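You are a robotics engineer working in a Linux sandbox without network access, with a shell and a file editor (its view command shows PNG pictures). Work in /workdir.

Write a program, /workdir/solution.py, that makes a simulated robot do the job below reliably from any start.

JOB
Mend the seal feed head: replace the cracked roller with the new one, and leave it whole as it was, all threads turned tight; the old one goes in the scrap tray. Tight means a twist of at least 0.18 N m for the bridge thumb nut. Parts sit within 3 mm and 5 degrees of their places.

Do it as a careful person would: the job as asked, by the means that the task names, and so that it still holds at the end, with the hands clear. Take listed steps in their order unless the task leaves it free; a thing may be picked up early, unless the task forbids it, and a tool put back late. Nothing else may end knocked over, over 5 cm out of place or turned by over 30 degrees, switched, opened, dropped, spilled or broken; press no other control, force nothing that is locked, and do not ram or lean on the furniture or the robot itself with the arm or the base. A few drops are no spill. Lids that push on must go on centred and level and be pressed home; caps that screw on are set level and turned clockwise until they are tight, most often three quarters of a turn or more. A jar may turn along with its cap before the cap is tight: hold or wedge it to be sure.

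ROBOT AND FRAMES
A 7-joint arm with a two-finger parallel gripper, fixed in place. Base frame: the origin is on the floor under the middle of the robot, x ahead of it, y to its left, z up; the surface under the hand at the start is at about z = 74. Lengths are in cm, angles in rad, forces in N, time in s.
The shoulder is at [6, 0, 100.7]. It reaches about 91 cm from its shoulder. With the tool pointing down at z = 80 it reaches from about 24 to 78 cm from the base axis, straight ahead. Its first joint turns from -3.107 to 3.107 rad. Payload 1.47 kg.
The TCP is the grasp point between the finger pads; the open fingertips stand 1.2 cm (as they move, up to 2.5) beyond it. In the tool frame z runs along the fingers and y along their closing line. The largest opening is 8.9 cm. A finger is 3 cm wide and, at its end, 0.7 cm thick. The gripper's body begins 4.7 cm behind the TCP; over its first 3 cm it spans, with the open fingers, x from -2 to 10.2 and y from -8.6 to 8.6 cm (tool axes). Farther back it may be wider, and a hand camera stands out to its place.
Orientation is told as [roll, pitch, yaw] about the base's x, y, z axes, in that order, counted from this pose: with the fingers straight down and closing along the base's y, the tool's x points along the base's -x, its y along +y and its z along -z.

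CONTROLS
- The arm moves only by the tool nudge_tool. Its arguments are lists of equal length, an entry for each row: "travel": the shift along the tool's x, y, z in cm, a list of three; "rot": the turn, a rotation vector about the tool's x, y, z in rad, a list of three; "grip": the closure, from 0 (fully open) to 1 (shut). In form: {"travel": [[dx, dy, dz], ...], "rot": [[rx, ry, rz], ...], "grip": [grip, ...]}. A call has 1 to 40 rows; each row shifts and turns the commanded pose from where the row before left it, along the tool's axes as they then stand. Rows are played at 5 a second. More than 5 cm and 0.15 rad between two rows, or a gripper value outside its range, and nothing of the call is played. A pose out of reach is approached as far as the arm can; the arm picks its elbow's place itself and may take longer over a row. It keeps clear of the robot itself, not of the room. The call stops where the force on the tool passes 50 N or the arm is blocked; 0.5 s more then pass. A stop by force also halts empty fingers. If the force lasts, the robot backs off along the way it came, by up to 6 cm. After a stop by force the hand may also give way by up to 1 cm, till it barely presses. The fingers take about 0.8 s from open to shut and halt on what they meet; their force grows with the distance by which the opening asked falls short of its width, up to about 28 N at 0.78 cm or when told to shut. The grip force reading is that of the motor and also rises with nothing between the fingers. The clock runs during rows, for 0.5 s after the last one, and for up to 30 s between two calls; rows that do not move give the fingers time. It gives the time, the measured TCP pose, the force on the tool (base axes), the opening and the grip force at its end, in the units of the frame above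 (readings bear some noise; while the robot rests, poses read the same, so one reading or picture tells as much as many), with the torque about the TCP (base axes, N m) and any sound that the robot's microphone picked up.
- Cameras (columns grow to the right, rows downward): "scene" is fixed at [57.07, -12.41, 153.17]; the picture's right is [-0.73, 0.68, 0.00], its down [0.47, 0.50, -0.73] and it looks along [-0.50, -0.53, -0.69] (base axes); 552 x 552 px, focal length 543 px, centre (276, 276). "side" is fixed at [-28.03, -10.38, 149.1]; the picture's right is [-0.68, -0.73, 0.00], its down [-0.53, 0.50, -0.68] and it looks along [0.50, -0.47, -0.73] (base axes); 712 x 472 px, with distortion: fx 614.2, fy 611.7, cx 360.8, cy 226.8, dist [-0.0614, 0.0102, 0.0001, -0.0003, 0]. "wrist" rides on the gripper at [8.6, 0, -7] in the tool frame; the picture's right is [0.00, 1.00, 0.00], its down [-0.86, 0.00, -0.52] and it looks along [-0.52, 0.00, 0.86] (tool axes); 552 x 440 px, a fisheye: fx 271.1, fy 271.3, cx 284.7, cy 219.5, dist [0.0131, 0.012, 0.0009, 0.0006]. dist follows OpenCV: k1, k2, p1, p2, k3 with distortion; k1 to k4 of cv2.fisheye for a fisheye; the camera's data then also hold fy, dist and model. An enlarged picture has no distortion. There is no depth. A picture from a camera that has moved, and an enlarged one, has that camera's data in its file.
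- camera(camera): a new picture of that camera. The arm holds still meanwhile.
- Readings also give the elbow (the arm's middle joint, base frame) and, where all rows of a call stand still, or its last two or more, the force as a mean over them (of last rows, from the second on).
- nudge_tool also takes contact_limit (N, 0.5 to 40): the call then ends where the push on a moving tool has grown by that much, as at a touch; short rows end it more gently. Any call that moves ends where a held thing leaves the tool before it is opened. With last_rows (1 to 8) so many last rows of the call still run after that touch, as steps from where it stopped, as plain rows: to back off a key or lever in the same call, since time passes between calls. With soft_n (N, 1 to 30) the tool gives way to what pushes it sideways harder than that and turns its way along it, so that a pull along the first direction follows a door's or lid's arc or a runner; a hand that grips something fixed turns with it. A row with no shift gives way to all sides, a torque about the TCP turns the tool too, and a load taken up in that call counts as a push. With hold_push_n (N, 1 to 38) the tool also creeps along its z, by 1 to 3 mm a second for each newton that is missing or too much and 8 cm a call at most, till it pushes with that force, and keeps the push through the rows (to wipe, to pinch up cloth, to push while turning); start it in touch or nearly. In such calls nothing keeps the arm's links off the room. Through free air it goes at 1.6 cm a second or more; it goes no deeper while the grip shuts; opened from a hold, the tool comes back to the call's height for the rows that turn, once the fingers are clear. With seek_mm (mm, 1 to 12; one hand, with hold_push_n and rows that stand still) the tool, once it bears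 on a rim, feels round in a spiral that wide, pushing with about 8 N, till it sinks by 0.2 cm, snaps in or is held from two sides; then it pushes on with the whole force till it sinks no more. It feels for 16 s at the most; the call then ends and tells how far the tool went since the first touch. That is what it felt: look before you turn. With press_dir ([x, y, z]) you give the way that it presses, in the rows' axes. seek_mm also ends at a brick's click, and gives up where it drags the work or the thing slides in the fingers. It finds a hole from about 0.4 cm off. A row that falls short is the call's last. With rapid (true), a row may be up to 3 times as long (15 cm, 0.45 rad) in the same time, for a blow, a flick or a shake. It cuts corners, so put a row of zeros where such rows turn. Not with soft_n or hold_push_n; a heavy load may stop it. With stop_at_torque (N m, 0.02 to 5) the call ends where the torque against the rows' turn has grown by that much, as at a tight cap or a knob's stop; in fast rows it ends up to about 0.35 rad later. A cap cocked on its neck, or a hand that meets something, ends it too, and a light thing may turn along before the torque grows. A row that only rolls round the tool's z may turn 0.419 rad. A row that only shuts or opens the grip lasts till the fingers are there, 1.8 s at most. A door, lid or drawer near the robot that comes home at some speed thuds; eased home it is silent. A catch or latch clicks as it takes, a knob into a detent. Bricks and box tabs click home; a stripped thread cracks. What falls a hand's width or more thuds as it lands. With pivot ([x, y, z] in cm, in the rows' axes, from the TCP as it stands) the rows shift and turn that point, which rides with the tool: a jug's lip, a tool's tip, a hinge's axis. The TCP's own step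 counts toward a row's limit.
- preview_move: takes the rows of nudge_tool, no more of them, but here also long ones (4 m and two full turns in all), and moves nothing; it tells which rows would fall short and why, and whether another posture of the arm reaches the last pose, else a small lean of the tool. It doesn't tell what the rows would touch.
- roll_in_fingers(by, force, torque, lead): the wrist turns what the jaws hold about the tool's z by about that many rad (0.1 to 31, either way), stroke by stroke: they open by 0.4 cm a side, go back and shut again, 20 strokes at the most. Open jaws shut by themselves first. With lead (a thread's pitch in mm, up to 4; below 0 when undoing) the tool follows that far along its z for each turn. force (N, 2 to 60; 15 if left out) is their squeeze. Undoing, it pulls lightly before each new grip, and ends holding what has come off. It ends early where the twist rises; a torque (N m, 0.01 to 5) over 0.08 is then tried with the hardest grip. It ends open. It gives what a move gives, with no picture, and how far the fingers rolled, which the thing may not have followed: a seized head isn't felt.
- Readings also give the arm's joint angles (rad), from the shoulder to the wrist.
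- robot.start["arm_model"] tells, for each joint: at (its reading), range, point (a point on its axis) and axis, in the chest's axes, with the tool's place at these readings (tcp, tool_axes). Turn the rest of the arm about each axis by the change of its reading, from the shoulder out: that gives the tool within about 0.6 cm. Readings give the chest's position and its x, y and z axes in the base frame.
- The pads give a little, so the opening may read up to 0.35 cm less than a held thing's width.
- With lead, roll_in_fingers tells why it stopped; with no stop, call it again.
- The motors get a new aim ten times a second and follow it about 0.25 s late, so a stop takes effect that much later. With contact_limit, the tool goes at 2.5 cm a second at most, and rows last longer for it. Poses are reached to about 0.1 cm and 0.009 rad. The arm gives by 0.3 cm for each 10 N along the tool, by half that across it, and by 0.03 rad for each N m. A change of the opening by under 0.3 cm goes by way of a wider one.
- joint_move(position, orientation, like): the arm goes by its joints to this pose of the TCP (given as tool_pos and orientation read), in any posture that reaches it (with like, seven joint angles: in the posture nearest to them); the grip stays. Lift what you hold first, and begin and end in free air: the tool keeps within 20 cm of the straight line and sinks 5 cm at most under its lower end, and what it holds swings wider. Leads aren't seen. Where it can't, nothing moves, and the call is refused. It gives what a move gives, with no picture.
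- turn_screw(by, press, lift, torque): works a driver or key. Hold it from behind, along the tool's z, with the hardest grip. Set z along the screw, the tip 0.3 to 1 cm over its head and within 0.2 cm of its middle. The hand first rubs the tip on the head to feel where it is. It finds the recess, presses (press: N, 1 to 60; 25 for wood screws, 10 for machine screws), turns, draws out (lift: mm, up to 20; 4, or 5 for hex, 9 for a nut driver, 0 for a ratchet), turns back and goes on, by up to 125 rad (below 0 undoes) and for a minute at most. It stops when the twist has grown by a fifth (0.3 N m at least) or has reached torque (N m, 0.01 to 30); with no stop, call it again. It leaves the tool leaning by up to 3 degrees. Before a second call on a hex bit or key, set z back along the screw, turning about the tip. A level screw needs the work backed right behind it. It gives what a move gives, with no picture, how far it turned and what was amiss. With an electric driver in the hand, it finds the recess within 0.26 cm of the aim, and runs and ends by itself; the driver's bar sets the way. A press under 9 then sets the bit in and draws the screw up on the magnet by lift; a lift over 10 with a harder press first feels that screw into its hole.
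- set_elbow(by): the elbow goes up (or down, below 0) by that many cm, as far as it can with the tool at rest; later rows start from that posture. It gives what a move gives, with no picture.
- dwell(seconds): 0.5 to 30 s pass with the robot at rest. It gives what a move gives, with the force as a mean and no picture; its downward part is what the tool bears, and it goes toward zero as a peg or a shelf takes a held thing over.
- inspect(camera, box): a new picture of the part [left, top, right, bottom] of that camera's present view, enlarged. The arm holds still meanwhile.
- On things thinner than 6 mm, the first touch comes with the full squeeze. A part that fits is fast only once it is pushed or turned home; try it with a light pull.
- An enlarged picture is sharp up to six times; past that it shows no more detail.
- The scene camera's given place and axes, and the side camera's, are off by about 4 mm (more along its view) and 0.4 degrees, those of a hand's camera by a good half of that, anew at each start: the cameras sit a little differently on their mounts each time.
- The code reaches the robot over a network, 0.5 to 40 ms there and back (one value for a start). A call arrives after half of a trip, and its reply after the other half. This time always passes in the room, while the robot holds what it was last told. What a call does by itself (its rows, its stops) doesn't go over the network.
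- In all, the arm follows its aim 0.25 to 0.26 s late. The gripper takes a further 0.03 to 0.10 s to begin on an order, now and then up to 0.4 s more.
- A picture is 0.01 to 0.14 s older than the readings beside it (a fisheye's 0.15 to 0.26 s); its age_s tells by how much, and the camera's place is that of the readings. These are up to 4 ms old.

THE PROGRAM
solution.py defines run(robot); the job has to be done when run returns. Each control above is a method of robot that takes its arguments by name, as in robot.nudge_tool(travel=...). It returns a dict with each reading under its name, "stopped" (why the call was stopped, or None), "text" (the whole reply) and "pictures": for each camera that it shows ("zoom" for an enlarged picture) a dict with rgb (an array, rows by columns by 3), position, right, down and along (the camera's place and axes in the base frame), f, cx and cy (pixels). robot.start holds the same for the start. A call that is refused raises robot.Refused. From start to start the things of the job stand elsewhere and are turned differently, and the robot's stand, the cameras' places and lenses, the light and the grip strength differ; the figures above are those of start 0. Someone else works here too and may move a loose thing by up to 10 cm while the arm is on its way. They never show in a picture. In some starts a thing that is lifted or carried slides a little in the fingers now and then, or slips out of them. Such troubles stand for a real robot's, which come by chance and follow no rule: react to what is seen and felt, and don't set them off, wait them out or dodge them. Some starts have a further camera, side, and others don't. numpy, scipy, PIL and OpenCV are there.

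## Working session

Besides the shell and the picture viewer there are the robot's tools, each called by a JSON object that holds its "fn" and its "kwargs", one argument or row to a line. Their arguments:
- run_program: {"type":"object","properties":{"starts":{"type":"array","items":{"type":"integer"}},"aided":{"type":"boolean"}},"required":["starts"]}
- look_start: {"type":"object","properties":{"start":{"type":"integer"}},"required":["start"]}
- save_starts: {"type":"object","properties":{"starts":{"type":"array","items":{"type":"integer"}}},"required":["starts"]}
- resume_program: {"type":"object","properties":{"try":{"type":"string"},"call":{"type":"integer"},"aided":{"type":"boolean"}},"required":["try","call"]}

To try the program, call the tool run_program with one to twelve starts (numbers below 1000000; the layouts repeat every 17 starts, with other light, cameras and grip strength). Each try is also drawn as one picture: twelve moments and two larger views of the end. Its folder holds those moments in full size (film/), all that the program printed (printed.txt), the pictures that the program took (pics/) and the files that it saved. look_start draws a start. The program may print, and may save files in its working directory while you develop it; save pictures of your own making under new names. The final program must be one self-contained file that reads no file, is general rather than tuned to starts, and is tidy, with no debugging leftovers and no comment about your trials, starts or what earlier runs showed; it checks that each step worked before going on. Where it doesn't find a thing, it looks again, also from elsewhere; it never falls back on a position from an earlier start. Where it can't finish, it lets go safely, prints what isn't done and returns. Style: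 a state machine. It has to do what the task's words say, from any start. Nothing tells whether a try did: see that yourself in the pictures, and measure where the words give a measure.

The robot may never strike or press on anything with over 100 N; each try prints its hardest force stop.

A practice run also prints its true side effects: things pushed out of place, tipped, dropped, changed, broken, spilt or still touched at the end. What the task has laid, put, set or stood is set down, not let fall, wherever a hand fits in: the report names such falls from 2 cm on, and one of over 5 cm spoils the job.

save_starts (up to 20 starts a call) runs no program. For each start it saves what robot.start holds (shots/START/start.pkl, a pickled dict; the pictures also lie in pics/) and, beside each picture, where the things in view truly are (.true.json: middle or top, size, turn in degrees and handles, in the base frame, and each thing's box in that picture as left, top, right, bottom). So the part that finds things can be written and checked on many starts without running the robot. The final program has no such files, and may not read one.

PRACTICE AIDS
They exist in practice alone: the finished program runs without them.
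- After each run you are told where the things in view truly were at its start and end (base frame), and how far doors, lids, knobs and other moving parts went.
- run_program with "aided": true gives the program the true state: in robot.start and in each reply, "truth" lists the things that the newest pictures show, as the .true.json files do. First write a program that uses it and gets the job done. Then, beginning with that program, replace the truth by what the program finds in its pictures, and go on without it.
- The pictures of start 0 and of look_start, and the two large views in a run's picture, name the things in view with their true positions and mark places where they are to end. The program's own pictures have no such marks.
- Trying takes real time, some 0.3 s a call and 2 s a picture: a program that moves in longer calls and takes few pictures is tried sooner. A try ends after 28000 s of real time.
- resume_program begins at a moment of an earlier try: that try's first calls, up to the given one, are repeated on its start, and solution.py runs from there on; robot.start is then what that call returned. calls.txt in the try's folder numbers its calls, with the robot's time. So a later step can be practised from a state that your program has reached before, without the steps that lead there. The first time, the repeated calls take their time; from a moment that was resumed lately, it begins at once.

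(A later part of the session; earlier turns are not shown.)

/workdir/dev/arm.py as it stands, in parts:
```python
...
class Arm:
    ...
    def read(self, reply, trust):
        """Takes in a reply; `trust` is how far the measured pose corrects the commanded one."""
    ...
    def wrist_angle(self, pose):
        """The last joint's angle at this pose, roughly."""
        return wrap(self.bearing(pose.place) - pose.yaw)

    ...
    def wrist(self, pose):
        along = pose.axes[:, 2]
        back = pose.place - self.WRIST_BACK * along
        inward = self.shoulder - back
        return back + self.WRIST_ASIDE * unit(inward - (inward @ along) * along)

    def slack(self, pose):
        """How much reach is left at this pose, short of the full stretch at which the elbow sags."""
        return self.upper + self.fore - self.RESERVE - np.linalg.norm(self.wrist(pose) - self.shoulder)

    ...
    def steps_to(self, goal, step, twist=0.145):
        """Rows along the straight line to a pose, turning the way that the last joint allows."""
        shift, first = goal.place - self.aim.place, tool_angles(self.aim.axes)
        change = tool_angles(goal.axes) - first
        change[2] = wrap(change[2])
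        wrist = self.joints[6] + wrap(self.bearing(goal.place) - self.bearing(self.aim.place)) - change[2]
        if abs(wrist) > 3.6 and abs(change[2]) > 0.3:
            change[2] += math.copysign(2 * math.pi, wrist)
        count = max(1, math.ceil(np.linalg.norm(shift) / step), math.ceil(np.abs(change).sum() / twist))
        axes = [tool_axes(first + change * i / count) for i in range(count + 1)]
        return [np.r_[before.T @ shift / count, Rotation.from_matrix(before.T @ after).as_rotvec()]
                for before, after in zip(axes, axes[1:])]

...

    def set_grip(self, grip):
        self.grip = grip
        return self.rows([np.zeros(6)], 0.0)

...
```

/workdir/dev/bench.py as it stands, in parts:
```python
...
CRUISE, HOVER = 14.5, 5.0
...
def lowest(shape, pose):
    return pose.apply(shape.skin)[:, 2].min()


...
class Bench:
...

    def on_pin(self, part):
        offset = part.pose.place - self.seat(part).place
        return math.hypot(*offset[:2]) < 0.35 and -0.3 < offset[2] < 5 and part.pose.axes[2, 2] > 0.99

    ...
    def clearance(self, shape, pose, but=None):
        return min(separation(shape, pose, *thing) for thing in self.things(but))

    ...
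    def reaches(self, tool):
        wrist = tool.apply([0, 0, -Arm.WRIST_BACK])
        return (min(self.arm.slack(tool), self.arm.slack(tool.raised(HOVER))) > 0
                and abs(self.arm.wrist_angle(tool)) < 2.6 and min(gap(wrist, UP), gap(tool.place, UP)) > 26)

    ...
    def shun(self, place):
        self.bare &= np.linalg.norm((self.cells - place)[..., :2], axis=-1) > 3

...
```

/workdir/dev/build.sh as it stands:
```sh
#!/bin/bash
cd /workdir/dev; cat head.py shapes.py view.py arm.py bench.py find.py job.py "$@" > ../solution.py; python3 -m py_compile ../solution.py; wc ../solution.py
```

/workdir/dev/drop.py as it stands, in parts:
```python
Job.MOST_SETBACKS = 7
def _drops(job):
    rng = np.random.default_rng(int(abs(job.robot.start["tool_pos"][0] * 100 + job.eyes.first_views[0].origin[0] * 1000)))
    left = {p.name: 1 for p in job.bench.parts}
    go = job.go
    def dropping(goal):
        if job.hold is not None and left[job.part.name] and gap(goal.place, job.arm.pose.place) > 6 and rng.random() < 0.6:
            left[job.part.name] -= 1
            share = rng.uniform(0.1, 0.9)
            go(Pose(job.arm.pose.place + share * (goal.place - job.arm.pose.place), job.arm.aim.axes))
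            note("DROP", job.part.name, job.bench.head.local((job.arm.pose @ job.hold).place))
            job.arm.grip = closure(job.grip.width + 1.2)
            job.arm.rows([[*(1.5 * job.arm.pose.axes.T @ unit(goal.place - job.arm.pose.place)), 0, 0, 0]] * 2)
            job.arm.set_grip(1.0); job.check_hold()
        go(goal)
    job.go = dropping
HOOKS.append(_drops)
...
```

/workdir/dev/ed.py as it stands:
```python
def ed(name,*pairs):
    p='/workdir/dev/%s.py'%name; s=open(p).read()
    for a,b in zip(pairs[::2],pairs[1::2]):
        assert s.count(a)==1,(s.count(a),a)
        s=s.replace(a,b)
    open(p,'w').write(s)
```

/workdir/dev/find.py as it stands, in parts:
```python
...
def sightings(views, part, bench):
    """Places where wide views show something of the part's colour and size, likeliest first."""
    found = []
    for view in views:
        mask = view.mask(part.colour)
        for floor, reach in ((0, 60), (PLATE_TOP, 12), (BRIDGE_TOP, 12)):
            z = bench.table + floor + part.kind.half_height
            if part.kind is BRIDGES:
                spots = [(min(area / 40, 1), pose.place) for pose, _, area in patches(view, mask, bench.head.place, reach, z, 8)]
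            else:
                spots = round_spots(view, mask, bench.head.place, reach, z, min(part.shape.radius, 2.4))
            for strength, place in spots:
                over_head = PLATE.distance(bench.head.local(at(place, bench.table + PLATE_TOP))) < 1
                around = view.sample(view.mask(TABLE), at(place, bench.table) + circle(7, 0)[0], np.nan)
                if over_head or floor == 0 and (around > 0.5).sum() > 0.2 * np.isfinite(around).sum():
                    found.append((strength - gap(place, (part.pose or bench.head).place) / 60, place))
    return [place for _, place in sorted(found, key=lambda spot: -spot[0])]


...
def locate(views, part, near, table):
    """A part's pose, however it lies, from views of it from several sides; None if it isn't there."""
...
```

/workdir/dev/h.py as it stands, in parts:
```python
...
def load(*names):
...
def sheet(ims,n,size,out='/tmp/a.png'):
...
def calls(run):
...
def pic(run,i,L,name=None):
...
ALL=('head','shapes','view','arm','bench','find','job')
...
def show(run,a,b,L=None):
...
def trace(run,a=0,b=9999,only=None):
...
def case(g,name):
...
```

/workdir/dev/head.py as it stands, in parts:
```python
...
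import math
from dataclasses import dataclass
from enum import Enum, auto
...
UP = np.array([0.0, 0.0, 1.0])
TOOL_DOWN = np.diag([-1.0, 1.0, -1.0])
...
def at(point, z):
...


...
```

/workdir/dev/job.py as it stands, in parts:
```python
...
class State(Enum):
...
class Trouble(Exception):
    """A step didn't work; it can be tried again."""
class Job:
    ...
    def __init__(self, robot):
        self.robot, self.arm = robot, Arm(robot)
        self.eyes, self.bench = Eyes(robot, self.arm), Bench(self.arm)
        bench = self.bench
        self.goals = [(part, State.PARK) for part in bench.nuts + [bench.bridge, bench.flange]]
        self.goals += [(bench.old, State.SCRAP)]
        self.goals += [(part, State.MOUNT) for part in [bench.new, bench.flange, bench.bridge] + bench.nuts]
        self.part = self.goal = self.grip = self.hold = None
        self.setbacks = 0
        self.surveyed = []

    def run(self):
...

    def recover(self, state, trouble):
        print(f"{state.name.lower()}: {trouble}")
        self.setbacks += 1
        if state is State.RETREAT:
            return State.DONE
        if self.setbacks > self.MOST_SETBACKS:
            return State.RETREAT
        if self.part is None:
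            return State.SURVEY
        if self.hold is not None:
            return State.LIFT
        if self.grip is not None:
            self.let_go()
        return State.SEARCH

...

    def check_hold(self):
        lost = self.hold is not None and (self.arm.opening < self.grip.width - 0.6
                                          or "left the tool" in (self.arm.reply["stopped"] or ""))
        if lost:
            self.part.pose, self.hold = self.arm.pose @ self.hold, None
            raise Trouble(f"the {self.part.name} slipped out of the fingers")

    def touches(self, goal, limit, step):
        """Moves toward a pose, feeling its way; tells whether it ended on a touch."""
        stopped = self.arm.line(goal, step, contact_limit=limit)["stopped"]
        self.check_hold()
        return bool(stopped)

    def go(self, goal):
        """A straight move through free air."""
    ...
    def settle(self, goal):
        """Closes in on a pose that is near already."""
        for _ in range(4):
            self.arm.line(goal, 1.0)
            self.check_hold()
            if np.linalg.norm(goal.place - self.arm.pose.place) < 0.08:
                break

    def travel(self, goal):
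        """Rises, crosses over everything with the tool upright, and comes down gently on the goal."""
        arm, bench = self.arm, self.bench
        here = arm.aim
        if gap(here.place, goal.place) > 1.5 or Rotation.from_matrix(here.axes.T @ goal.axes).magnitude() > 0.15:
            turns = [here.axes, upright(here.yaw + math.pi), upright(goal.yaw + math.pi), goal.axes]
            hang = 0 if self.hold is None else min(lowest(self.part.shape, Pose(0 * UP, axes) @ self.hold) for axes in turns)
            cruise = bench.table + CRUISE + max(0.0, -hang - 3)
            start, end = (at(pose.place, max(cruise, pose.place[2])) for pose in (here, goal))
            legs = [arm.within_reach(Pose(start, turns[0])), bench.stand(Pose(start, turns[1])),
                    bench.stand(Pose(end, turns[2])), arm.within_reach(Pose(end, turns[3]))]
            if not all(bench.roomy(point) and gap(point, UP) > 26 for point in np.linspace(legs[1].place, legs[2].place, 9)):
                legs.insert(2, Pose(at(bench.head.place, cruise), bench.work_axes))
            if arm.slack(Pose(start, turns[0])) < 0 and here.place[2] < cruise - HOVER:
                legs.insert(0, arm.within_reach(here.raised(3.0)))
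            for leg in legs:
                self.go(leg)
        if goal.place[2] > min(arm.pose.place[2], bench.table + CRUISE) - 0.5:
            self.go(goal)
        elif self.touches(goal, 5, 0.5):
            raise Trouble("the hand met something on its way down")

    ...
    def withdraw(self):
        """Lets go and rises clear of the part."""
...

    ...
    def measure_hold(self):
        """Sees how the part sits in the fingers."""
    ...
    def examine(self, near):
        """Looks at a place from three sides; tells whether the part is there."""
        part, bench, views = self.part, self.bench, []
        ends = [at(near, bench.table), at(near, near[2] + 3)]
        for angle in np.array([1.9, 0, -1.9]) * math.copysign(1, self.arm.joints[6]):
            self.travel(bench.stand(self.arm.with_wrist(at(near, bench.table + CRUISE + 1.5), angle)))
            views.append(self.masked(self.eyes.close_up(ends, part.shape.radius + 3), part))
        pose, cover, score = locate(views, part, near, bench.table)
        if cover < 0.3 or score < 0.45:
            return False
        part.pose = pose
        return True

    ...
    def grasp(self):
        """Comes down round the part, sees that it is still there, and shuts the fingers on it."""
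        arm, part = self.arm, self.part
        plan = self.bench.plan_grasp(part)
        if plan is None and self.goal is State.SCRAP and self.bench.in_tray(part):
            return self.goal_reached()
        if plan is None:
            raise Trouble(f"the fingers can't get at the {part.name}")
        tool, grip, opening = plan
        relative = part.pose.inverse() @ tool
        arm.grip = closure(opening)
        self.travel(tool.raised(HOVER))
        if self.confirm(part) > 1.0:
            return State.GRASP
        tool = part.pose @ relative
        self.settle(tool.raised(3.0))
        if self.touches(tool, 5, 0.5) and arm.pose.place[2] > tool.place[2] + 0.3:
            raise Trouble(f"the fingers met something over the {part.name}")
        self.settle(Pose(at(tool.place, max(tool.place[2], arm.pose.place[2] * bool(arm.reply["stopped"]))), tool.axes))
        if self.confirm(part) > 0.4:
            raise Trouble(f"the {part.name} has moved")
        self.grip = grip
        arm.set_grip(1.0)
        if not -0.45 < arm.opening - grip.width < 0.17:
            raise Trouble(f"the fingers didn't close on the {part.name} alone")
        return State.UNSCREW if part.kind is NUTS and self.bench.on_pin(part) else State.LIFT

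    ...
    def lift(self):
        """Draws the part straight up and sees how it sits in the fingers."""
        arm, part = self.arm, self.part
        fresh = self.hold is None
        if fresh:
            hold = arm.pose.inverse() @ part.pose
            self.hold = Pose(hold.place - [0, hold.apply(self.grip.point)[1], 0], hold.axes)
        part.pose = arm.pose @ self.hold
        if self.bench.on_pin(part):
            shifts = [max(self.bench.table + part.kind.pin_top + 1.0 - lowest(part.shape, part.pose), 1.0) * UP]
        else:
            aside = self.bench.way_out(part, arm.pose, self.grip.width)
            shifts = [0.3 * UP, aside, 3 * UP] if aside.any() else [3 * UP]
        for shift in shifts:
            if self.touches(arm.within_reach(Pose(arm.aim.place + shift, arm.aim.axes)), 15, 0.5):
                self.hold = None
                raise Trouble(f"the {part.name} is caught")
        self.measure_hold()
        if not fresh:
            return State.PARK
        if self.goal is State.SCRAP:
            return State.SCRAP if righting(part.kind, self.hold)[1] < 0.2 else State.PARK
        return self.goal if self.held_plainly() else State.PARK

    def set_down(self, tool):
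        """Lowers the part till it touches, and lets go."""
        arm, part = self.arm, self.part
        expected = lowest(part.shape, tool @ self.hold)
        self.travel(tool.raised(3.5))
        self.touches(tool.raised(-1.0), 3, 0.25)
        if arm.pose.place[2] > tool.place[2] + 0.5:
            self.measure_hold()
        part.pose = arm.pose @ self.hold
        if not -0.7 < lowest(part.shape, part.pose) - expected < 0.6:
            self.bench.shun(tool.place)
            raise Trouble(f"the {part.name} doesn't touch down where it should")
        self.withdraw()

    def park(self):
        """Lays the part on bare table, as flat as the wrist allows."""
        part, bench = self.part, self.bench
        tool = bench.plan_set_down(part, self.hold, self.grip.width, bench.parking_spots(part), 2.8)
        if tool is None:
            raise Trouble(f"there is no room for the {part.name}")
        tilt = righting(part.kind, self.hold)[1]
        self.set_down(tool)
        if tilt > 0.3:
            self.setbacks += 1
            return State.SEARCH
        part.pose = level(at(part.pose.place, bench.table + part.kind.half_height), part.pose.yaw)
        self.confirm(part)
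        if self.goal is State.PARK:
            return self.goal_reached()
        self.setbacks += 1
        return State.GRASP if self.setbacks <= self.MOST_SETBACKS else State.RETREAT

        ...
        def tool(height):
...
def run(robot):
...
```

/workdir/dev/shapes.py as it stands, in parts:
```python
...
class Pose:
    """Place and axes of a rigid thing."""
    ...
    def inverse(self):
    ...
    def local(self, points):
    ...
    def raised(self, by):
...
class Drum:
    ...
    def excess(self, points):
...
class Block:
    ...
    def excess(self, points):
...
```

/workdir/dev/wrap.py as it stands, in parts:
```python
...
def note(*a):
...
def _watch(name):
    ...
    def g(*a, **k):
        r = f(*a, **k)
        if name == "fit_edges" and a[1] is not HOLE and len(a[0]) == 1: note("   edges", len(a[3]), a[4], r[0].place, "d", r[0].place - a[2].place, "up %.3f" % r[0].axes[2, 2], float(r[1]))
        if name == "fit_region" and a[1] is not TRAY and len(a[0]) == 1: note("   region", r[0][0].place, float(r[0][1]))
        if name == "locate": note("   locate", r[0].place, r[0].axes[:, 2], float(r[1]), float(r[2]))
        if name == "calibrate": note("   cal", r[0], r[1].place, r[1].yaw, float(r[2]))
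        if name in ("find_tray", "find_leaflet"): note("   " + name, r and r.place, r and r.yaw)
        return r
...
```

```bash
cd /workdir/dev; python3 - <<'E'
from ed import ed
ed('shapes',
'''def unit(vectors):
    return vectors / (np.linalg.norm(vectors, axis=-1, keepdims=True) + 1e-9)
''','''def norms(vectors):
    return np.sqrt(np.einsum("...i,...i", vectors, vectors))


def unit(vectors):
    return vectors / (norms(vectors)[..., None] + 1e-9)
''',
'''        offset = points - self.middle
        return np.stack([np.hypot(offset[..., 0], offset[..., 1]) - self.radius,
                         np.abs(offset[..., 2]) - self.half], -1)
''','''        x, y, z = (points[..., axis] - self.middle[axis] for axis in range(3))
        return np.sqrt(x * x + y * y) - self.radius, np.abs(z) - self.half
''',
'''        return np.abs(points - self.middle) - self.half
''','''        return [np.abs(points[..., axis] - self.middle[axis]) - self.half[axis] for axis in range(3)]
''',
'''            nearest = np.minimum(nearest, np.linalg.norm(np.maximum(excess, 0), axis=-1)
                                 + np.minimum(excess.max(-1), 0))
''','''            outside = np.sqrt(sum(np.maximum(side, 0) ** 2 for side in excess))
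            nearest = np.minimum(nearest, outside + np.minimum(reduce(np.maximum, excess), 0))
''')
ed('head',"cached_property, lru_cache","cached_property, lru_cache, reduce")
ed('view',
'''        flat, depth = local[..., :2], local[..., 2:]
        radius = np.linalg.norm(flat, axis=-1, keepdims=True) + 1e-9
        spread = np.arctan2(radius, depth) if self.fisheye else radius / np.maximum(depth, 1e-3)
        bent = spread * np.polyval(self.lens, np.minimum(spread ** 2, 2.0))
        return np.clip(self.centre + self.focal * flat / radius * bent, -3000, 3000)
''','''        radius, depth = norms(local[..., :2]) + 1e-9, local[..., 2]
        spread = np.arctan2(radius, depth) if self.fisheye else radius / np.maximum(depth, 1e-3)
        bent = spread / radius * np.polyval(self.lens, np.minimum(spread ** 2, 2.0))
        return np.stack([np.clip(self.centre[i] + self.focal[i] * bent * local[..., i], -3000, 3000) for i in (0, 1)], -1)
''',
"self.lens = [k[3], k[2], k[1], k[0], 1] if self.fisheye else [k[4], k[1], k[0], 1]",
"self.lens = np.trim_zeros([k[3], k[2], k[1], k[0], 1] if self.fisheye else [k[4], k[1], k[0], 1])",
"step = np.nan_to_num(np.linalg.norm(sides[0] - sides[1], axis=-1))","step = np.nan_to_num(norms(sides[0] - sides[1]))",
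"piece.excess(eye).max() > 0","max(piece.excess(eye)) > 0")
E
cat /tmp/g1.txt | grep stopped; python3 -c "
import cProfile,pstats
from h import *
g=load(*ALL); views,part,near,b,T=case(g,'016_start12_211')
cProfile.run('p=g[\"locate\"](views,part,near,b.table)','/tmp/prof'); print(p and (p.place,p.axes[:,2]))
pstats.Stats('/tmp/prof').sort_stats('tottime').print_stats(7)" | cut -c1-130 | grep -v '^$'
```

```text
(array([54.973, -4.281, 75.188]), array([0.488, 0.627, 0.607]))
Tue Dec 22 00:15:52 2026    /tmp/prof
         1292135 function calls (1288799 primitive calls) in 23.089 seconds
   Ordered by: internal time
   List reduced from 227 to 7 due to restriction <7>
   ncalls  tottime  percall  cumtime  percall filename:lineno(function)
     8949    3.846    0.000    6.701    0.001 <string>:278(pixels)
     6657    1.850    0.000    1.850    0.000 {remap}
    17703    1.785    0.000    1.785    0.000 {built-in method numpy._core._multiarray_umath.c_einsum}
     3327    1.552    0.000   15.488    0.005 <string>:300(contrast)
     3327    1.474    0.000    1.675    0.001 <string>:116(variants)
    10234    0.997    0.000    0.997    0.000 {method 'reduce' of 'numpy.ufunc' objects}
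```

```bash
cd /workdir/dev; python3 - <<'E'
from ed import ed
ed('arm',"if abs(wrist) > 3.6 and abs(change[2]) > 0.3:","if abs(wrist) > math.pi and abs(change[2]) > 0.3:",
'''    def set_grip(self, grip):
''','''    def keep_elbow_up(self):
        """Brings the elbow back over the line from shoulder to wrist, when it has drifted aside."""
        aside = unit(np.cross(UP, self.wrist(self.pose) - self.shoulder)) @ (self.reply["elbow"] - self.shoulder)
        if abs(aside) > 6:
            self.read(self.robot.set_elbow(by=30), 1.0)

    def set_grip(self, grip):
''')
ed('bench',"abs(self.arm.wrist_angle(tool)) < 2.6","abs(self.arm.wrist_angle(tool)) < 2.5",
'''    def on_pin(self, part):
''','''    def supports(self, part, pose):
        """Whether the part could lie at rest there."""
        return lowest(part.shape, pose) < self.table + 1.3 or self.clearance(part.shape, pose, part) < 0.6

    def on_pin(self, part):
''')
ed('find','''                if over_head or floor == 0 and (around > 0.5).sum() > 0.2 * np.isfinite(around).sum():
''','''                on_table = floor == 0 and (around > 0.5).sum() > 0.2 * np.isfinite(around).sum()
                if over_head or on_table and bench.arm.slack(Pose(place, TOOL_DOWN)) > -10:
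''')
ed('head',"from dataclasses import dataclass","from dataclasses import dataclass, replace")
s=open('job.py').read()
def between(a,b): return s[s.index(a):s.index(b)]
ed('job',between("    def check_hold(self):","    def touches("),'''    def check_hold(self):
        arm = self.arm
        if self.hold is None:
            return
        if arm.opening < 0.15 or "left the tool" in (arm.reply["stopped"] or ""):
            self.part.pose, self.hold = arm.pose @ self.hold, None
            raise Trouble(f"the {self.part.name} slipped out of the fingers")
        if abs(arm.opening - self.grip.width) > 0.6:
            self.grip = replace(self.grip, width=arm.opening)
            raise Trouble(f"the {self.part.name} has turned in the fingers")

''',
'''            if np.linalg.norm(goal.place - self.arm.pose.place) < 0.08:
                break
''','''            miss = np.linalg.norm(goal.place - self.arm.pose.place)
            if miss < 0.08:
                break
        if miss > 0.4:
            raise Trouble("the hand doesn't get to its place")
''',
'''            for leg in legs:
                self.go(leg)
''','''            for leg in legs:
                self.go(leg)
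                arm.keep_elbow_up()
''',
'''        pose, cover, score = locate(views, part, near, bench.table)
        if cover < 0.3 or score < 0.45:
''','''        pose = locate(views, part, near, bench.table)
        if pose is None or not bench.supports(part, pose):
''',
'''        if self.touches(tool, 5, 0.5) and arm.pose.place[2] > tool.place[2] + 0.3:
            raise Trouble(f"the fingers met something over the {part.name}")
        self.settle(Pose(at(tool.place, max(tool.place[2], arm.pose.place[2] * bool(arm.reply["stopped"]))), tool.axes))
''','''        short = max(0.0, arm.pose.place[2] - tool.place[2]) if self.touches(tool, 5, 0.5) else 0.0
        if short > 0.3:
            raise Trouble(f"the fingers met something over the {part.name}")
        self.settle(tool.raised(short))
''',
between("    def set_down(self, tool):","    def park(self):"),'''    def set_down(self, tool):
        """Lowers the part till it touches, and lets go. A touch that comes early counts only at the second try."""
        arm, part = self.arm, self.part
        expected = lowest(part.shape, tool @ self.hold)
        self.travel(tool.raised(HOVER))
        touched = self.touches(tool.raised(1.0), 3, 0.4) or self.touches(tool.raised(-2.5), 3, 0.25)
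        if abs(arm.pose.place[2] - tool.place[2]) > 0.5:
            self.measure_hold()
        part.pose = arm.pose @ self.hold
        if not touched or lowest(part.shape, part.pose) > expected + 0.6 and not self.balked:
            self.balked = True
            self.bench.shun(tool.place)
            raise Trouble(f"the {part.name} doesn't touch down where it should")
        self.withdraw()

''',
'''        if fresh:
            hold = arm.pose.inverse() @ part.pose
''','''        if fresh:
            hold, self.balked = arm.pose.inverse() @ part.pose, False
''',
'''        self.setbacks = 0
        self.surveyed = []
''','''        self.setbacks, self.balked = 0, False
        self.surveyed = []
''')
ed('wrap','''note("   locate", r[0].place, r[0].axes[:, 2], float(r[1]), float(r[2]))''','''note("   locate", *((r.place, r.axes[:, 2], 0, 0) if r else (a[2], np.zeros(3), -1, -1)))''',
"and len(a[0]) == 1: note(\"   edges\"","and len(a[0]) == 1 and not k: note(\"   edges\"")
E
sed -n '/def travel/,/def let_go/p' job.py; cat /tmp/g1.txt | grep stopped;  timeout 550 python3 t_loc.py /tmp/loc/016_start4* /tmp/loc/016_start12*
```

```text
    def travel(self, goal):
        """Rises, crosses over everything with the tool upright, and comes down gently on the goal."""
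        arm, bench = self.arm, self.bench
        here = arm.aim
        if gap(here.place, goal.place) > 1.5 or Rotation.from_matrix(here.axes.T @ goal.axes).magnitude() > 0.15:
            turns = [here.axes, upright(here.yaw + math.pi), upright(goal.yaw + math.pi), goal.axes]
            hang = 0 if self.hold is None else min(lowest(self.part.shape, Pose(0 * UP, axes) @ self.hold) for axes in turns)
            cruise = bench.table + CRUISE + max(0.0, -hang - 3)
            start, end = (at(pose.place, max(cruise, pose.place[2])) for pose in (here, goal))
            legs = [arm.within_reach(Pose(start, turns[0])), bench.stand(Pose(start, turns[1])),
                    bench.stand(Pose(end, turns[2])), arm.within_reach(Pose(end, turns[3]))]
            if not all(bench.roomy(point) and gap(point, UP) > 26 for point in np.linspace(legs[1].place, legs[2].place, 9)):
                legs.insert(2, Pose(at(bench.head.place, cruise), bench.work_axes))
            if arm.slack(Pose(start, turns[0])) < 0 and here.place[2] < cruise - HOVER:
                legs.insert(0, arm.within_reach(here.raised(3.0)))
            for leg in legs:
                self.go(leg)
                arm.keep_elbow_up()
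        if goal.place[2] > min(arm.pose.place[2], bench.table + CRUISE) - 0.5:
            self.go(goal)
        elif self.touches(goal, 5, 0.5):
            raise Trouble("the hand met something on its way down")

    def let_go(self):
016_start4_215 bridge tilt 0/0 err 0.10 rest -0.00 sc 0.60 off 0 36s
016_start4_299 cracke tilt 0/180 err 0.07 rest -0.04 sc 0.57 off 0 27s
016_start4_367 new ro tilt 89/90 err 0.07 rest 0.03 sc 0.45 off 2 21s
016_start4_374 new ro tilt 89/90 err 0.06 rest 0.09 sc 0.44 off 2 24s
016_start4_418 new ro tilt 90/90 err 0.05 rest 0.03 sc 0.46 off 2 24s
016_start4_498 flange tilt 77/77 err 0.09 rest -0.07 sc 0.52 off 7 19s
016_start4_512 flange None sc 0.22 off 79 26s
016_start4_521 flange None sc 0.27 off 82 25s
016_start4_535 flange None sc 0.21 off 67 25s
016_start4_550 flange tilt 77/77 err 0.08 rest -0.10 sc 0.52 off 6 26s
016_start12_211 second tilt 53/52 err 0.09 rest 0.07 sc 0.58 off 0 27s
016_start12_221 second None sc 0.00 off 38 1s
```

```bash
cd /workdir/dev; python3 - <<'E'
from ed import ed
ed('job','''            self.balked = True
            self.bench.shun(tool.place)
''','''            self.balked = True
''','''        if self.hold is not None:
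            return State.LIFT
''','''        if self.hold is not None:
            self.bench.shun(self.arm.pose.place)
            return State.LIFT
''')
E
cat /tmp/g1.txt | grep stopped; pgrep -f grab; timeout 500 python3 t_loc.py /tmp/loc/015_start5_4* /tmp/loc/015_start1_4* /tmp/loc/015_start6* /tmp/loc/016_start12_2[46]*; ./build.sh wrap.py drop.py
```

```text
stopped at (490, 'camera')
stopped at (455, 'camera')
stopped at (235, 'inspect')
stopped at (360, 'nudge_tool')
stopped at (262, 'camera')
015_start5_472 new ro None sc 0.00 off 19 3s
015_start5_486 new ro tilt 0/0 err 0.12 rest -0.07 sc 0.56 off 2 28s
015_start1_451 flange tilt 180/180 err 0.07 rest -0.04 sc 0.69 off 10 22s
015_start6_193 second tilt 139/137 err 0.03 rest 0.02 sc 0.52 off 1 23s
015_start6_232 second tilt 52/52 err 0.06 rest 0.00 sc 0.57 off 0 24s
016_start12_246 second None sc 0.18 off 44 9s
016_start12_260 second None sc 0.00 off 49 6s
 1759  9248 82492 ../solution.py
```

{"fn": "run_program", "kwargs": {
  "starts": [7,10,12,8,11,13,16,14],
  "aided": true
}}

```text
start 7: the program ran to its end; ended at 1154 s after 675 calls; force stops 0; side effects: none; picture: runs/017_start7/film.png
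truly, at the start (base frame, cm): new roller middle [23.0, -77.1, 75.2], turned 93.0 degrees; knurled feed roller middle [22.5, -65.0, 79.3], turned -180.0 degrees; guide flange middle [27.5, -65.0, 80.5], turned 180.0 degrees; axle bridge middle [25.0, -65.0, 81.8], turned -180.0 degrees; bridge thumb nut middle [32.8, -65.0, 83.1], turned -180.0 degrees; bridge thumb nut middle [17.2, -65.0, 83.1], turned -180.0 degrees; cracked roller middle [27.5, -65.0, 78.7], turned 180.0 degrees; scrap top [7.9, -60.5, 74.4], turned 56.0 degrees
truly, at the end (base frame, cm): new roller middle [27.5, -65.0, 78.7], turned 163.0 degrees; knurled feed roller middle [22.5, -65.0, 79.3], turned 178.0 degrees; guide flange middle [27.5, -64.9, 80.5], turned -160.0 degrees; axle bridge middle [25.0, -65.1, 81.8], turned -180.0 degrees; bridge thumb nut middle [32.8, -65.0, 83.1], turned 64.0 degrees; bridge thumb nut middle [33.0, -52.7, 74.8], turned -107.0 degrees; cracked roller middle [7.7, -60.5, 75.6], turned -128.0 degrees; scrap top [7.8, -60.6, 74.4], turned 56.0 degrees; scrap tray middle [7.8, -60.6, 75.5], turned 56.0 degrees; leaflet middle [27.0, -96.6, 87.3], turned -177.0 degrees
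park: the first nut slipped out of the fingers
park: the second nut slipped out of the fingers
park: the bridge slipped out of the fingers
scrap: the cracked roller slipped out of the fingers
park: the new roller slipped out of the fingers
mount: the flange slipped out of the fingers
The feed head is mended.
END goals left 0 t 1153.5 calls 675 cpu 241

start 10: the program ran to its end; ended at 1237 s after 739 calls; force stops 0; side effects: none; picture: runs/017_start10/film.png
truly, at the start (base frame, cm): new roller middle [61.7, -12.2, 75.2], turned 47.0 degrees; knurled feed roller middle [65.0, 17.5, 79.3], turned -90.0 degrees; guide flange middle [65.0, 22.5, 80.5], turned -90.0 degrees; axle bridge middle [65.0, 20.0, 81.8], turned -90.0 degrees; bridge thumb nut middle [65.0, 27.8, 83.1], turned -90.0 degrees; bridge thumb nut middle [65.0, 12.2, 83.1], turned -90.0 degrees; cracked roller middle [65.0, 22.5, 78.7], turned -90.0 degrees; scrap top [62.0, 3.8, 74.4], turned 10.0 degrees
truly, at the end (base frame, cm): new roller middle [64.9, 22.5, 78.7], turned 47.0 degrees; knurled feed roller middle [65.0, 17.5, 79.3], turned -90.0 degrees; guide flange middle [65.0, 22.5, 80.5], turned 130.0 degrees; axle bridge middle [65.0, 20.1, 81.8], turned -90.0 degrees; bridge thumb nut middle [65.0, 27.8, 83.1], turned -39.0 degrees; bridge thumb nut middle [52.7, 27.8, 74.8], turned -36.0 degrees; cracked roller middle [62.1, 3.5, 75.6], turned -105.0 degrees; scrap top [62.0, 3.7, 74.4], turned 10.0 degrees; scrap tray middle [62.0, 3.7, 75.5], turned 10.0 degrees; leaflet middle [86.9, 31.9, 87.3], turned -88.0 degrees
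park: the second nut slipped out of the fingers
park: the second nut slipped out of the fingers
park: the flange slipped out of the fingers
scrap: the cracked roller slipped out of the fingers
grasp: the bridge isn't where it was
mount: the bridge slipped out of the fingers
mount: the first nut slipped out of the fingers
The feed head is mended.
END goals left 0 t 1236.1 calls 739 cpu 318

start 12: the program ran to its end; ended at 1194 s after 724 calls; force stops 0; side effects: none; picture: runs/017_start12/film.png
truly, at the start (base frame, cm): new roller middle [60.4, -4.0, 75.2], turned -83.0 degrees; knurled feed roller middle [70.0, 7.5, 79.3], turned 90.0 degrees; guide flange middle [70.0, 2.5, 80.5], turned 90.0 degrees; axle bridge middle [70.0, 5.0, 81.8], turned 90.0 degrees; bridge thumb nut middle [70.0, -2.8, 83.1], turned 90.0 degrees; bridge thumb nut middle [70.0, 12.8, 83.1], turned 90.0 degrees; cracked roller middle [70.0, 2.5, 78.7], turned 90.0 degrees; scrap top [67.2, 26.5, 74.4], turned 79.0 degrees; leaflet middle [40.3, -0.7, 87.3], turned 100.0 degrees; scrap tray middle [67.2, 26.5, 75.5], turned 79.0 degrees
truly, at the end (base frame, cm): new roller middle [70.1, 2.5, 78.7], turned -53.0 degrees; knurled feed roller middle [70.0, 7.5, 79.3], turned 90.0 degrees; guide flange middle [70.0, 2.5, 80.5], turned 18.0 degrees; axle bridge middle [70.1, 5.0, 81.8], turned 90.0 degrees; bridge thumb nut middle [70.0, -2.8, 83.1], turned 156.0 degrees; bridge thumb nut middle [58.1, 12.9, 74.8], turned -126.0 degrees; cracked roller middle [67.2, 27.0, 75.6], turned 30.0 degrees; scrap top [67.2, 26.5, 74.4], turned 79.0 degrees; scrap tray middle [67.2, 26.5, 75.5], turned 79.0 degrees; leaflet middle [40.3, -0.7, 87.3], turned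 100.0 degrees
park: the second nut slipped out of the fingers
mount: the flange slipped out of the fingers
mount: the first nut slipped out of the fingers
The feed head is mended.
END goals left 0 t 1193.8 calls 724 cpu 219

start 8: the program ran to its end; ended at 1463 s after 834 calls; force stops 0; side effects: none; picture: runs/017_start8/film.png
truly, at the start (base frame, cm): new roller middle [60.6, 13.2, 75.2], turned 151.0 degrees; knurled feed roller middle [70.0, 7.5, 79.3], turned 90.0 degrees; guide flange middle [70.0, 2.5, 80.5], turned 90.0 degrees; axle bridge middle [70.0, 5.0, 81.8], turned 90.0 degrees; bridge thumb nut middle [70.0, -2.8, 83.1], turned 90.0 degrees; bridge thumb nut middle [70.0, 12.8, 83.1], turned 90.0 degrees; cracked roller middle [70.0, 2.5, 78.7], turned 90.0 degrees; scrap top [69.2, 36.4, 74.4], turned 90.0 degrees; leaflet middle [41.9, 6.7, 87.3], turned 101.0 degrees
truly, at the end (base frame, cm): new roller middle [70.0, 2.5, 78.7], turned 170.0 degrees; knurled feed roller middle [70.1, 7.5, 79.3], turned 90.0 degrees; guide flange middle [70.0, 2.4, 80.5], turned 75.0 degrees; axle bridge middle [70.1, 5.0, 81.8], turned 90.0 degrees; bridge thumb nut middle [70.0, -2.8, 83.1], turned -52.0 degrees; bridge thumb nut middle [62.1, -9.1, 74.8], turned -92.0 degrees; cracked roller middle [69.3, 37.2, 75.6], turned 30.0 degrees; scrap top [69.2, 36.4, 74.4], turned 90.0 degrees; scrap tray middle [69.2, 36.4, 75.5], turned 90.0 degrees; leaflet middle [41.8, 6.6, 87.3], turned 101.0 degrees
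park: the first nut slipped out of the fingers
park: the first nut slipped out of the fingers
park: the second nut slipped out of the fingers
park: the flange slipped out of the fingers
mount: the new roller slipped out of the fingers
grasp: the new roller isn't where it was
mount: the bridge slipped out of the fingers
grasp: the first nut isn't where it was
mount: the first nut has slid in the fingers
The feed head is mended.
END goals left 0 t 1462.6 calls 834 cpu 376

start 11: the program ran to its end; ended at 1030 s after 622 calls; force stops 0; side effects: none; picture: runs/017_start11/film.png
truly, at the start (base frame, cm): new roller middle [74.4, -5.1, 75.2], turned 163.0 degrees; knurled feed roller middle [65.0, 12.5, 79.3], turned -90.0 degrees; guide flange middle [65.0, 17.5, 80.5], turned -90.0 degrees; axle bridge middle [65.0, 15.0, 81.8], turned -90.0 degrees; bridge thumb nut middle [65.0, 22.8, 83.1], turned -90.0 degrees; bridge thumb nut middle [65.0, 7.2, 83.1], turned -90.0 degrees; cracked roller middle [65.0, 17.5, 78.7], turned -90.0 degrees; scrap top [56.9, -2.0, 74.4], turned 161.0 degrees; scrap tray middle [56.9, -2.0, 75.5], turned 161.0 degrees
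truly, at the end (base frame, cm): new roller middle [65.0, 17.5, 78.7], turned 163.0 degrees; knurled feed roller middle [65.0, 12.5, 79.3], turned -90.0 degrees; guide flange middle [65.0, 17.6, 80.5], turned -56.0 degrees; axle bridge middle [65.0, 15.0, 81.8], turned -90.0 degrees; bridge thumb nut middle [65.0, 22.8, 83.1], turned -29.0 degrees; bridge thumb nut middle [53.3, 23.1, 74.8], turned -28.0 degrees; cracked roller middle [57.1, -2.2, 75.6], turned -90.0 degrees; scrap top [56.9, -2.0, 74.4], turned 161.0 degrees; scrap tray middle [56.9, -2.0, 75.5], turned 161.0 degrees; leaflet middle [95.3, 6.8, 87.3], turned -82.0 degrees
park: the first nut slipped out of the fingers
park: the bridge slipped out of the fingers
mount: the flange slipped out of the fingers
The feed head is mended.
END goals left 0 t 1029.7 calls 622 cpu 190

start 13: the program ran to its end; ended at 1136 s after 760 calls; force stops 0; side effects: fh roller on the floor; picture: runs/017_start13/film.png
truly, at the start (base frame, cm): new roller middle [65.2, -13.8, 75.2], turned 129.0 degrees; knurled feed roller middle [65.0, -2.5, 79.3], turned -90.0 degrees; guide flange middle [65.0, 2.5, 80.5], turned -90.0 degrees; axle bridge middle [65.0, 0.0, 81.8], turned -90.0 degrees; bridge thumb nut middle [65.0, 7.8, 83.1], turned -90.0 degrees; bridge thumb nut middle [65.0, -7.8, 83.1], turned -90.0 degrees; cracked roller middle [65.0, 2.5, 78.7], turned -90.0 degrees; scrap top [63.9, -26.3, 74.4], turned -5.0 degrees; scrap tray middle [63.9, -26.3, 75.5], turned -5.0 degrees
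truly, at the end (base frame, cm): knurled feed roller middle [65.0, -2.5, 79.3], turned -90.0 degrees; guide flange middle [65.0, 18.0, 74.6], turned -124.0 degrees; axle bridge middle [51.0, 10.0, 74.5], turned -120.0 degrees; bridge thumb nut middle [52.9, 0.0, 74.8], turned 108.0 degrees; bridge thumb nut middle [52.9, -8.0, 74.8], turned 158.0 degrees; cracked roller middle [64.0, -26.0, 75.6], turned -90.0 degrees; scrap top [63.9, -26.3, 74.4], turned -5.0 degrees; leaflet middle [91.5, -5.1, 87.3], turned -89.0 degrees; scrap tray middle [63.9, -26.3, 75.5], turned -5.0 degrees
park: the first nut slipped out of the fingers
grasp: the first nut isn't where it was
park: the flange slipped out of the fingers
mount: the new roller slipped out of the fingers
search: the new roller isn't to be found
search: the new roller isn't to be found
search: the new roller isn't to be found
search: the new roller isn't to be found
search: the new roller isn't to be found
search: the new roller isn't to be found
search: the new roller isn't to be found
Not done: fit the new roller, fit the flange, fit the bridge, fit the first nut, fit the second nut.
END goals left 5 t 1135.6 calls 760 cpu 193

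start 16: the program ran to its end; ended at 1099 s after 664 calls; force stops 0; side effects: none; picture: runs/017_start16/film.png
truly, at the start (base frame, cm): new roller middle [81.5, 17.1, 75.2], turned 70.0 degrees; knurled feed roller middle [70.0, 17.5, 79.3], turned -90.0 degrees; guide flange middle [70.0, 22.5, 80.5], turned -90.0 degrees; axle bridge middle [70.0, 20.0, 81.8], turned -90.0 degrees; bridge thumb nut middle [70.0, 27.8, 83.1], turned -90.0 degrees; bridge thumb nut middle [70.0, 12.2, 83.1], turned -90.0 degrees; cracked roller middle [70.0, 22.5, 78.7], turned -90.0 degrees; scrap top [75.7, 1.5, 74.4], turned -53.0 degrees; scrap tray middle [75.7, 1.5, 75.5], turned -53.0 degrees
truly, at the end (base frame, cm): new roller middle [70.0, 22.5, 78.7], turned -142.0 degrees; knurled feed roller middle [70.0, 17.5, 79.3], turned -90.0 degrees; guide flange middle [70.0, 22.5, 80.5], turned -90.0 degrees; axle bridge middle [70.1, 20.0, 81.8], turned -90.0 degrees; bridge thumb nut middle [70.0, 27.8, 83.1], turned -138.0 degrees; bridge thumb nut middle [58.0, 12.1, 74.8], turned -38.0 degrees; cracked roller middle [76.0, 1.2, 75.6], turned -120.0 degrees; scrap top [75.7, 1.5, 74.4], turned -53.0 degrees; scrap tray middle [75.7, 1.5, 75.5], turned -53.0 degrees; leaflet middle [100.1, 27.5, 87.3], turned -80.0 degrees
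park: the bridge slipped out of the fingers
mount: the new roller slipped out of the fingers
mount: the first nut slipped out of the fingers
The feed head is mended.
END goals left 0 t 1098.3 calls 664 cpu 214

start 14: the program ran to its end; ended at 1084 s after 646 calls; force stops 0; side effects: none; picture: runs/017_start14/film.png
truly, at the start (base frame, cm): new roller middle [73.3, -8.1, 75.2], turned 113.0 degrees; knurled feed roller middle [65.0, 17.5, 79.3], turned -90.0 degrees; guide flange middle [65.0, 22.5, 80.5], turned -90.0 degrees; axle bridge middle [65.0, 20.0, 81.8], turned -90.0 degrees; bridge thumb nut middle [65.0, 27.8, 83.1], turned -90.0 degrees; bridge thumb nut middle [65.0, 12.2, 83.1], turned -90.0 degrees; cracked roller middle [65.0, 22.5, 78.7], turned -90.0 degrees; scrap top [56.9, 0.9, 74.4], turned -73.0 degrees; scrap tray middle [56.9, 0.9, 75.5], turned -73.0 degrees
truly, at the end (base frame, cm): new roller middle [65.0, 22.6, 78.7], turned 115.0 degrees; knurled feed roller middle [64.9, 17.5, 79.3], turned -89.0 degrees; guide flange middle [65.0, 22.6, 80.5], turned -90.0 degrees; axle bridge middle [65.0, 20.0, 81.8], turned -89.0 degrees; bridge thumb nut middle [65.0, 27.8, 83.1], turned -135.0 degrees; bridge thumb nut middle [53.0, 28.1, 74.8], turned -17.0 degrees; cracked roller middle [57.0, 0.8, 75.6], turned -151.0 degrees; scrap top [56.9, 0.9, 74.4], turned -73.0 degrees; scrap tray middle [56.9, 0.9, 75.5], turned -73.0 degrees
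park: the second nut slipped out of the fingers
scrap: the cracked roller slipped out of the fingers
mount: the new roller slipped out of the fingers
mount: the bridge slipped out of the fingers
mount: the first nut slipped out of the fingers
The feed head is mended.
END goals left 0 t 1082.8 calls 646 cpu 217
```

```bash
cd /workdir/dev; python3 -c "
from h import *
for r in ('017_start10','017_start8','017_start7','017_start13'):
    st,L=calls(r); T=open('/workdir/runs/%s/trace.txt'%r).read().split('\n'); last=-9
    for l in T:
        w=l.split()
        if len(w)<2: continue
        if w[1]=='DROP': last=int(w[0])
        if w[1]=='RECOVER' and int(w[0])-last>3 and 'be found' not in l:
            i=int(w[0]); print(r,' '.join(w)); trace(r,i-22,i,only='locate'); show(r,i-5,i,L)
print(sum(c[0]=='set_elbow' for c in L))
" | cut -c1-150
```

```text
017_start10 200 RECOVER second nut 328.0 cpu 34 the second nut slipped out of the fingers
183 locate [50.496 10.541 74.71 ] [0.028 -0.011 -1. ] 0 0
196 4  319.6 50.44 10.54 88.49 | 0.01 -0.0 3.14 | q7 0.3 F -1.0 -0.2 -0.1 o 2.61 
197 14  322.9 52.72 26.28 88.43 | 0.0 0.0 -1.39 | q7 -1.2 F 0.2 0.1 -1.0 o 2.61 
198 11  325.6 52.73 26.23 88.46 | 0.29 1.09 -1.4 | q7 -2.6 F 0.5 0.6 -0.4 o 2.61 
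199 14 5 328.0 52.78 26.15 84.73 | 0.29 1.09 -1.4 | q7 -2.6 F -0.4 0.4 -0.1 o 0.02 row 10: the held thing left the tool; the
017_start10 470 RECOVER bridge 756.0 cpu 143 the bridge isn't where it was
465 6 5 753.1 45.02 12.1 76.72 | -0.0 0.0 -1.57 | q7 -1.2 F -0.2 -0.1 0.3 o 4.18 
466 2  754.0 45.09 12.04 76.71 | -0.0 0.0 -1.57 | q7 -1.2 F 0.3 0.7 -0.1 o 4.18 
467 2  755.0 45.15 12.13 76.71 | -0.0 0.0 -1.57 | q7 -1.2 F -0.2 0.8 -0.2 o 4.18 
017_start8 128 RECOVER first nut 222.4 cpu 40 the first nut slipped out of the fingers
110 locate [61.18 6. 75.282] [0.992 0.125 -0.002] 0 0
123 4  215.1 60.99 5.99 89.43 | 0.0 -0.0 -3.02 | q7 0.0 F 0.6 0.2 -0.8 o 2.55 
124 9  217.5 62.75 -17.16 89.37 | 0.0 0.0 -2.1 | q7 -1.3 F 0.1 -0.1 -0.3 o 2.55 
125 9  219.8 62.8 -17.08 89.36 | 0.0 1.1 -2.09 | q7 -2.1 F 0.2 -0.6 0.6 o 2.55 
126 0  220.7 62.78 -17.07 89.33 | 0.0 1.1 -2.09 | q7 -2.2 F -0.5 -0.1 -0.1 o 2.55 
127 16 5 222.4 62.77 -16.99 86.96 | 0.0 1.1 -2.09 | q7 -2.2 F -0.4 0.1 -0.7 o 0.0 row 7: the held thing left the tool; the 
017_start8 521 RECOVER new roller 919.1 cpu 224 the new roller isn't where it was
516 8  913.1 57.67 -13.36 88.49 | -0.0 0.0 -1.57 | q7 -1.8 F 0.3 0.5 -0.3 o 6.62 
517 5  914.8 52.11 -21.48 88.44 | 0.0 0.45 -1.57 | q7 -2.4 F 0.8 0.1 0.1 o 6.62 
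518 14 5 918.1 52.07 -21.28 81.79 | 0.0 0.45 -1.57 | q7 -2.4 F 0.3 0.1 -0.7 o 6.62 
017_start8 688 RECOVER first nut 1228.1 cpu 335 the first nut isn't where it was
684 4  1223.8 58.1 5.0 88.47 | 0.0 -0.0 -1.57 | q7 -1.4 F 0.2 0.2 0.3 o 4.23 
685 14 5 1227.1 58.01 5.06 81.73 | 0.0 -0.0 -1.57 | q7 -1.4 F -0.8 0.0 0.9 o 4.23 
017_start8 724 RECOVER first nut 1305.3 cpu 370 the first nut has slid in the fingers
703 locate [52.99 6.376 74.854] [0. 0. 1.] 0 0
719 15  1302.5 69.68 -2.26 88.47 | 0.0 0.0 -0.99 | q7 -2.1 F 0.7 -0.2 0.5 o 2.49 
720 2 5 1303.4 69.65 -2.41 87.7 | 0.0 0.0 -0.99 | q7 -2.1 F 0.0 -0.4 -0.1 o 2.49 
721 2  1304.3 69.62 -2.34 87.33 | 0.0 0.0 -0.98 | q7 -2.1 F 0.6 -0.7 -0.6 o 2.49 
017_start13 153 RECOVER first nut 281.4 cpu 58 the first nut isn't where it was
149 locate [53.311 -0.938 74.762] [0.012 -0.016 -1. ] 0 0
149 6  277.1 53.32 -0.84 88.48 | -0.0 0.0 1.83 | q7 1.3 F -0.4 0.7 -0.5 o 4.24 
150 14 5 280.4 53.36 -0.95 81.79 | -0.0 0.0 1.83 | q7 1.3 F 0.4 -0.3 -0.3 o 4.24 
4
```

```bash
cd /workdir/dev; python3 -c "
from h import *
trace('017_start8',495,545,only='locate|RECOV|521'); trace('017_start8',716,726,only='edges [24]|RECOV');trace('017_start13',150,154)
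ims=[]
for r,I in (('017_start8',(520,715,723)),('017_start13',(152,))):
    st,L=calls(r)
    for i in I:
        while L[i][0]!='inspect': i-=1
        ims.append((i,pic(r,i,L)['rgb'])); print(i,[(t['name'],t['centre'],t['tilt']) for t in L[i][2]['truth'] if 'centre' in t and ('new' in t['name'] and i<600 and r[-1]=='8' or 'nut' in t['name'])])
sheet(ims,4,300)
" | cut -c1-190
```

```text
521 region [52.711 -19.42 75.18 ] -1.0
521 edges 2 0.4 [52.511 -21.598 75.18 ] d [0.4 -0.478 0. ] up 1.000 0.027
521 edges 2 0.4 [52.921 -20.252 75.18 ] d [0.21 -0.832 0. ] up 1.000 0.023
521 RECOVER new roller 919.1 cpu 224 the new roller isn't where it was
521 SEARCH new roller 919.1 cpu 224
538 locate [53.312 -29.242 75.202] [0. 0. 1.] 0 0
717 edges 2 0.2 [53.017 6.308 77.813] d [-0.116 -0.061 -0.001] up 1.000 0.625
717 edges 4 0.1 [52.825 6.247 77.563] d [0.011 -0.01 0.008] up 1.000 0.62
717 edges 4 0.1 [52.814 6.244 77.555] d [0.013 -0.009 0.01 ] up 1.000 0.62
724 edges 2 0.2 [70.016 -2.937 85.246] d [0.007 -0.096 0. ] up 1.000 0.737
724 edges 4 0.1 [70.017 -2.938 85.226] d [-0.006 0.008 0.01 ] up 1.000 0.745
724 edges 4 0.1 [70.019 -2.942 85.222] d [0.001 -0.002 -0.002] up 1.000 0.745
724 RECOVER first nut 1305.3 cpu 370 the first nut has slid in the fingers
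153 region [47.911 5.062 74.762] 0.0
153 edges 2 0.4 [53.699 -0.296 74.762] d [0.388 0.642 0. ] up -1.000 0.029
153 edges 2 0.4 [47.911 5.062 74.762] d [0. 0. 0.] up -1.000 0.0
153 edges 2 0.8 [54.487 -0.693 74.762] d [0.788 -0.397 0. ] up 1.000 0.034
153 RECOVER first nut 281.4 cpu 58 the first nut isn't where it was
153 SEARCH first nut 281.4 cpu 58
520 [('new roller', [53.3, -29.2, 75.2], 0), ('bridge thumb nut', [57.9, 4.9, 74.8], 0), ('bridge thumb nut', [62.1, -9.1, 74.8], 0)]
712 [('bridge thumb nut', [53.0, 6.4, 74.8], 0), ('bridge thumb nut', [62.1, -9.1, 74.8], 0)]
723 [('bridge thumb nut', [70.0, -2.9, 85.3], 1), ('bridge thumb nut', [62.1, -9.1, 74.8], 0)]
152 [('bridge thumb nut', [47.8, -8.8, 74.8], 180), ('bridge thumb nut', [65.0, -7.8, 83.1], 0)]
```

View /tmp/a.png

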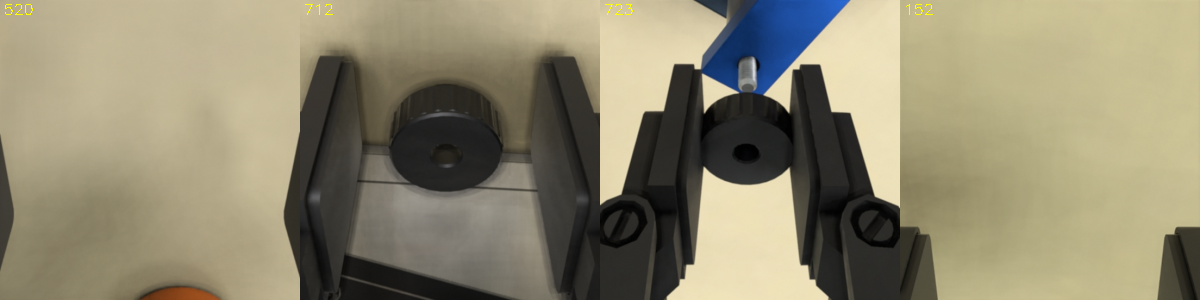

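```bash
cd /workdir/dev; ./build.sh; awk 'length>120{print FILENAME": "FNR": "$0}' head.py shapes.py view.py arm.py bench.py find.py job.py; grep -n "0 \* UP" head.py shapes.py view.py arm.py bench.py find.py job.py | cut -c1-60; python3 - <<'E'
import ast,re,collections
s=open('/workdir/solution.py').read(); t=ast.parse(s)
names=set()
for n in ast.walk(t):
    if isinstance(n,(ast.FunctionDef,ast.ClassDef)): names.add(n.name)
    if isinstance(n,ast.Name) and isinstance(n.ctx,ast.Store): names.add(n.id)
    if isinstance(n,ast.Attribute) and isinstance(n.ctx,ast.Store): names.add(n.attr)
    if isinstance(n,ast.alias): names.add(n.asname or n.name)
print([n for n in names if len(re.findall(r'\b%s\b'%n,s))<2])
E
```

```text
 1675  8830 78783 ../solution.py
view.py: 34:         return np.stack([np.clip(self.centre[i] + self.focal[i] * bent * local[..., i], -3000, 3000) for i in (0, 1)], -1)
bench.py: 261:                         candidates += [(cost, (tool, grip, grip.width + 1.7)), (cost + 1, (tool, grip, grip.width + 0.9))]
find.py: 13:                 spots = [(min(area / 40, 1), pose.place) for pose, _, area in patches(view, mask, bench.head.place, reach, z, 8)]
find.py: 47:         mask = cv2.resize(view.mask(part.colour).astype(np.float32), tuple(view.size // 4), interpolation=cv2.INTER_AREA)
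job.py: 115:             hang = 0 if self.hold is None else min(lowest(self.part.shape, Pose(0 * UP, axes) @ self.hold) for axes in turns)
job.py: 120:             if not all(bench.roomy(point) and gap(point, UP) > 26 for point in np.linspace(legs[1].place, legs[2].place, 9)):
bench.py:281:        if room(0 * UP) > -0.1:
bench.py:282:            return 0 * UP
bench.py:286:        return 0 * UP if shift is None else shi
find.py:75:        pose = pose @ level(0 * UP, math.pi)
job.py:115:            hang = 0 if self.hold is None else mi
job.py:257:            heads = [head for view in views for h
['survey', 'lift', 'screw', 'search', 'check', 'retreat', 'unscrew', '__matmul__', 'park', 'measure', 'grasp']
```

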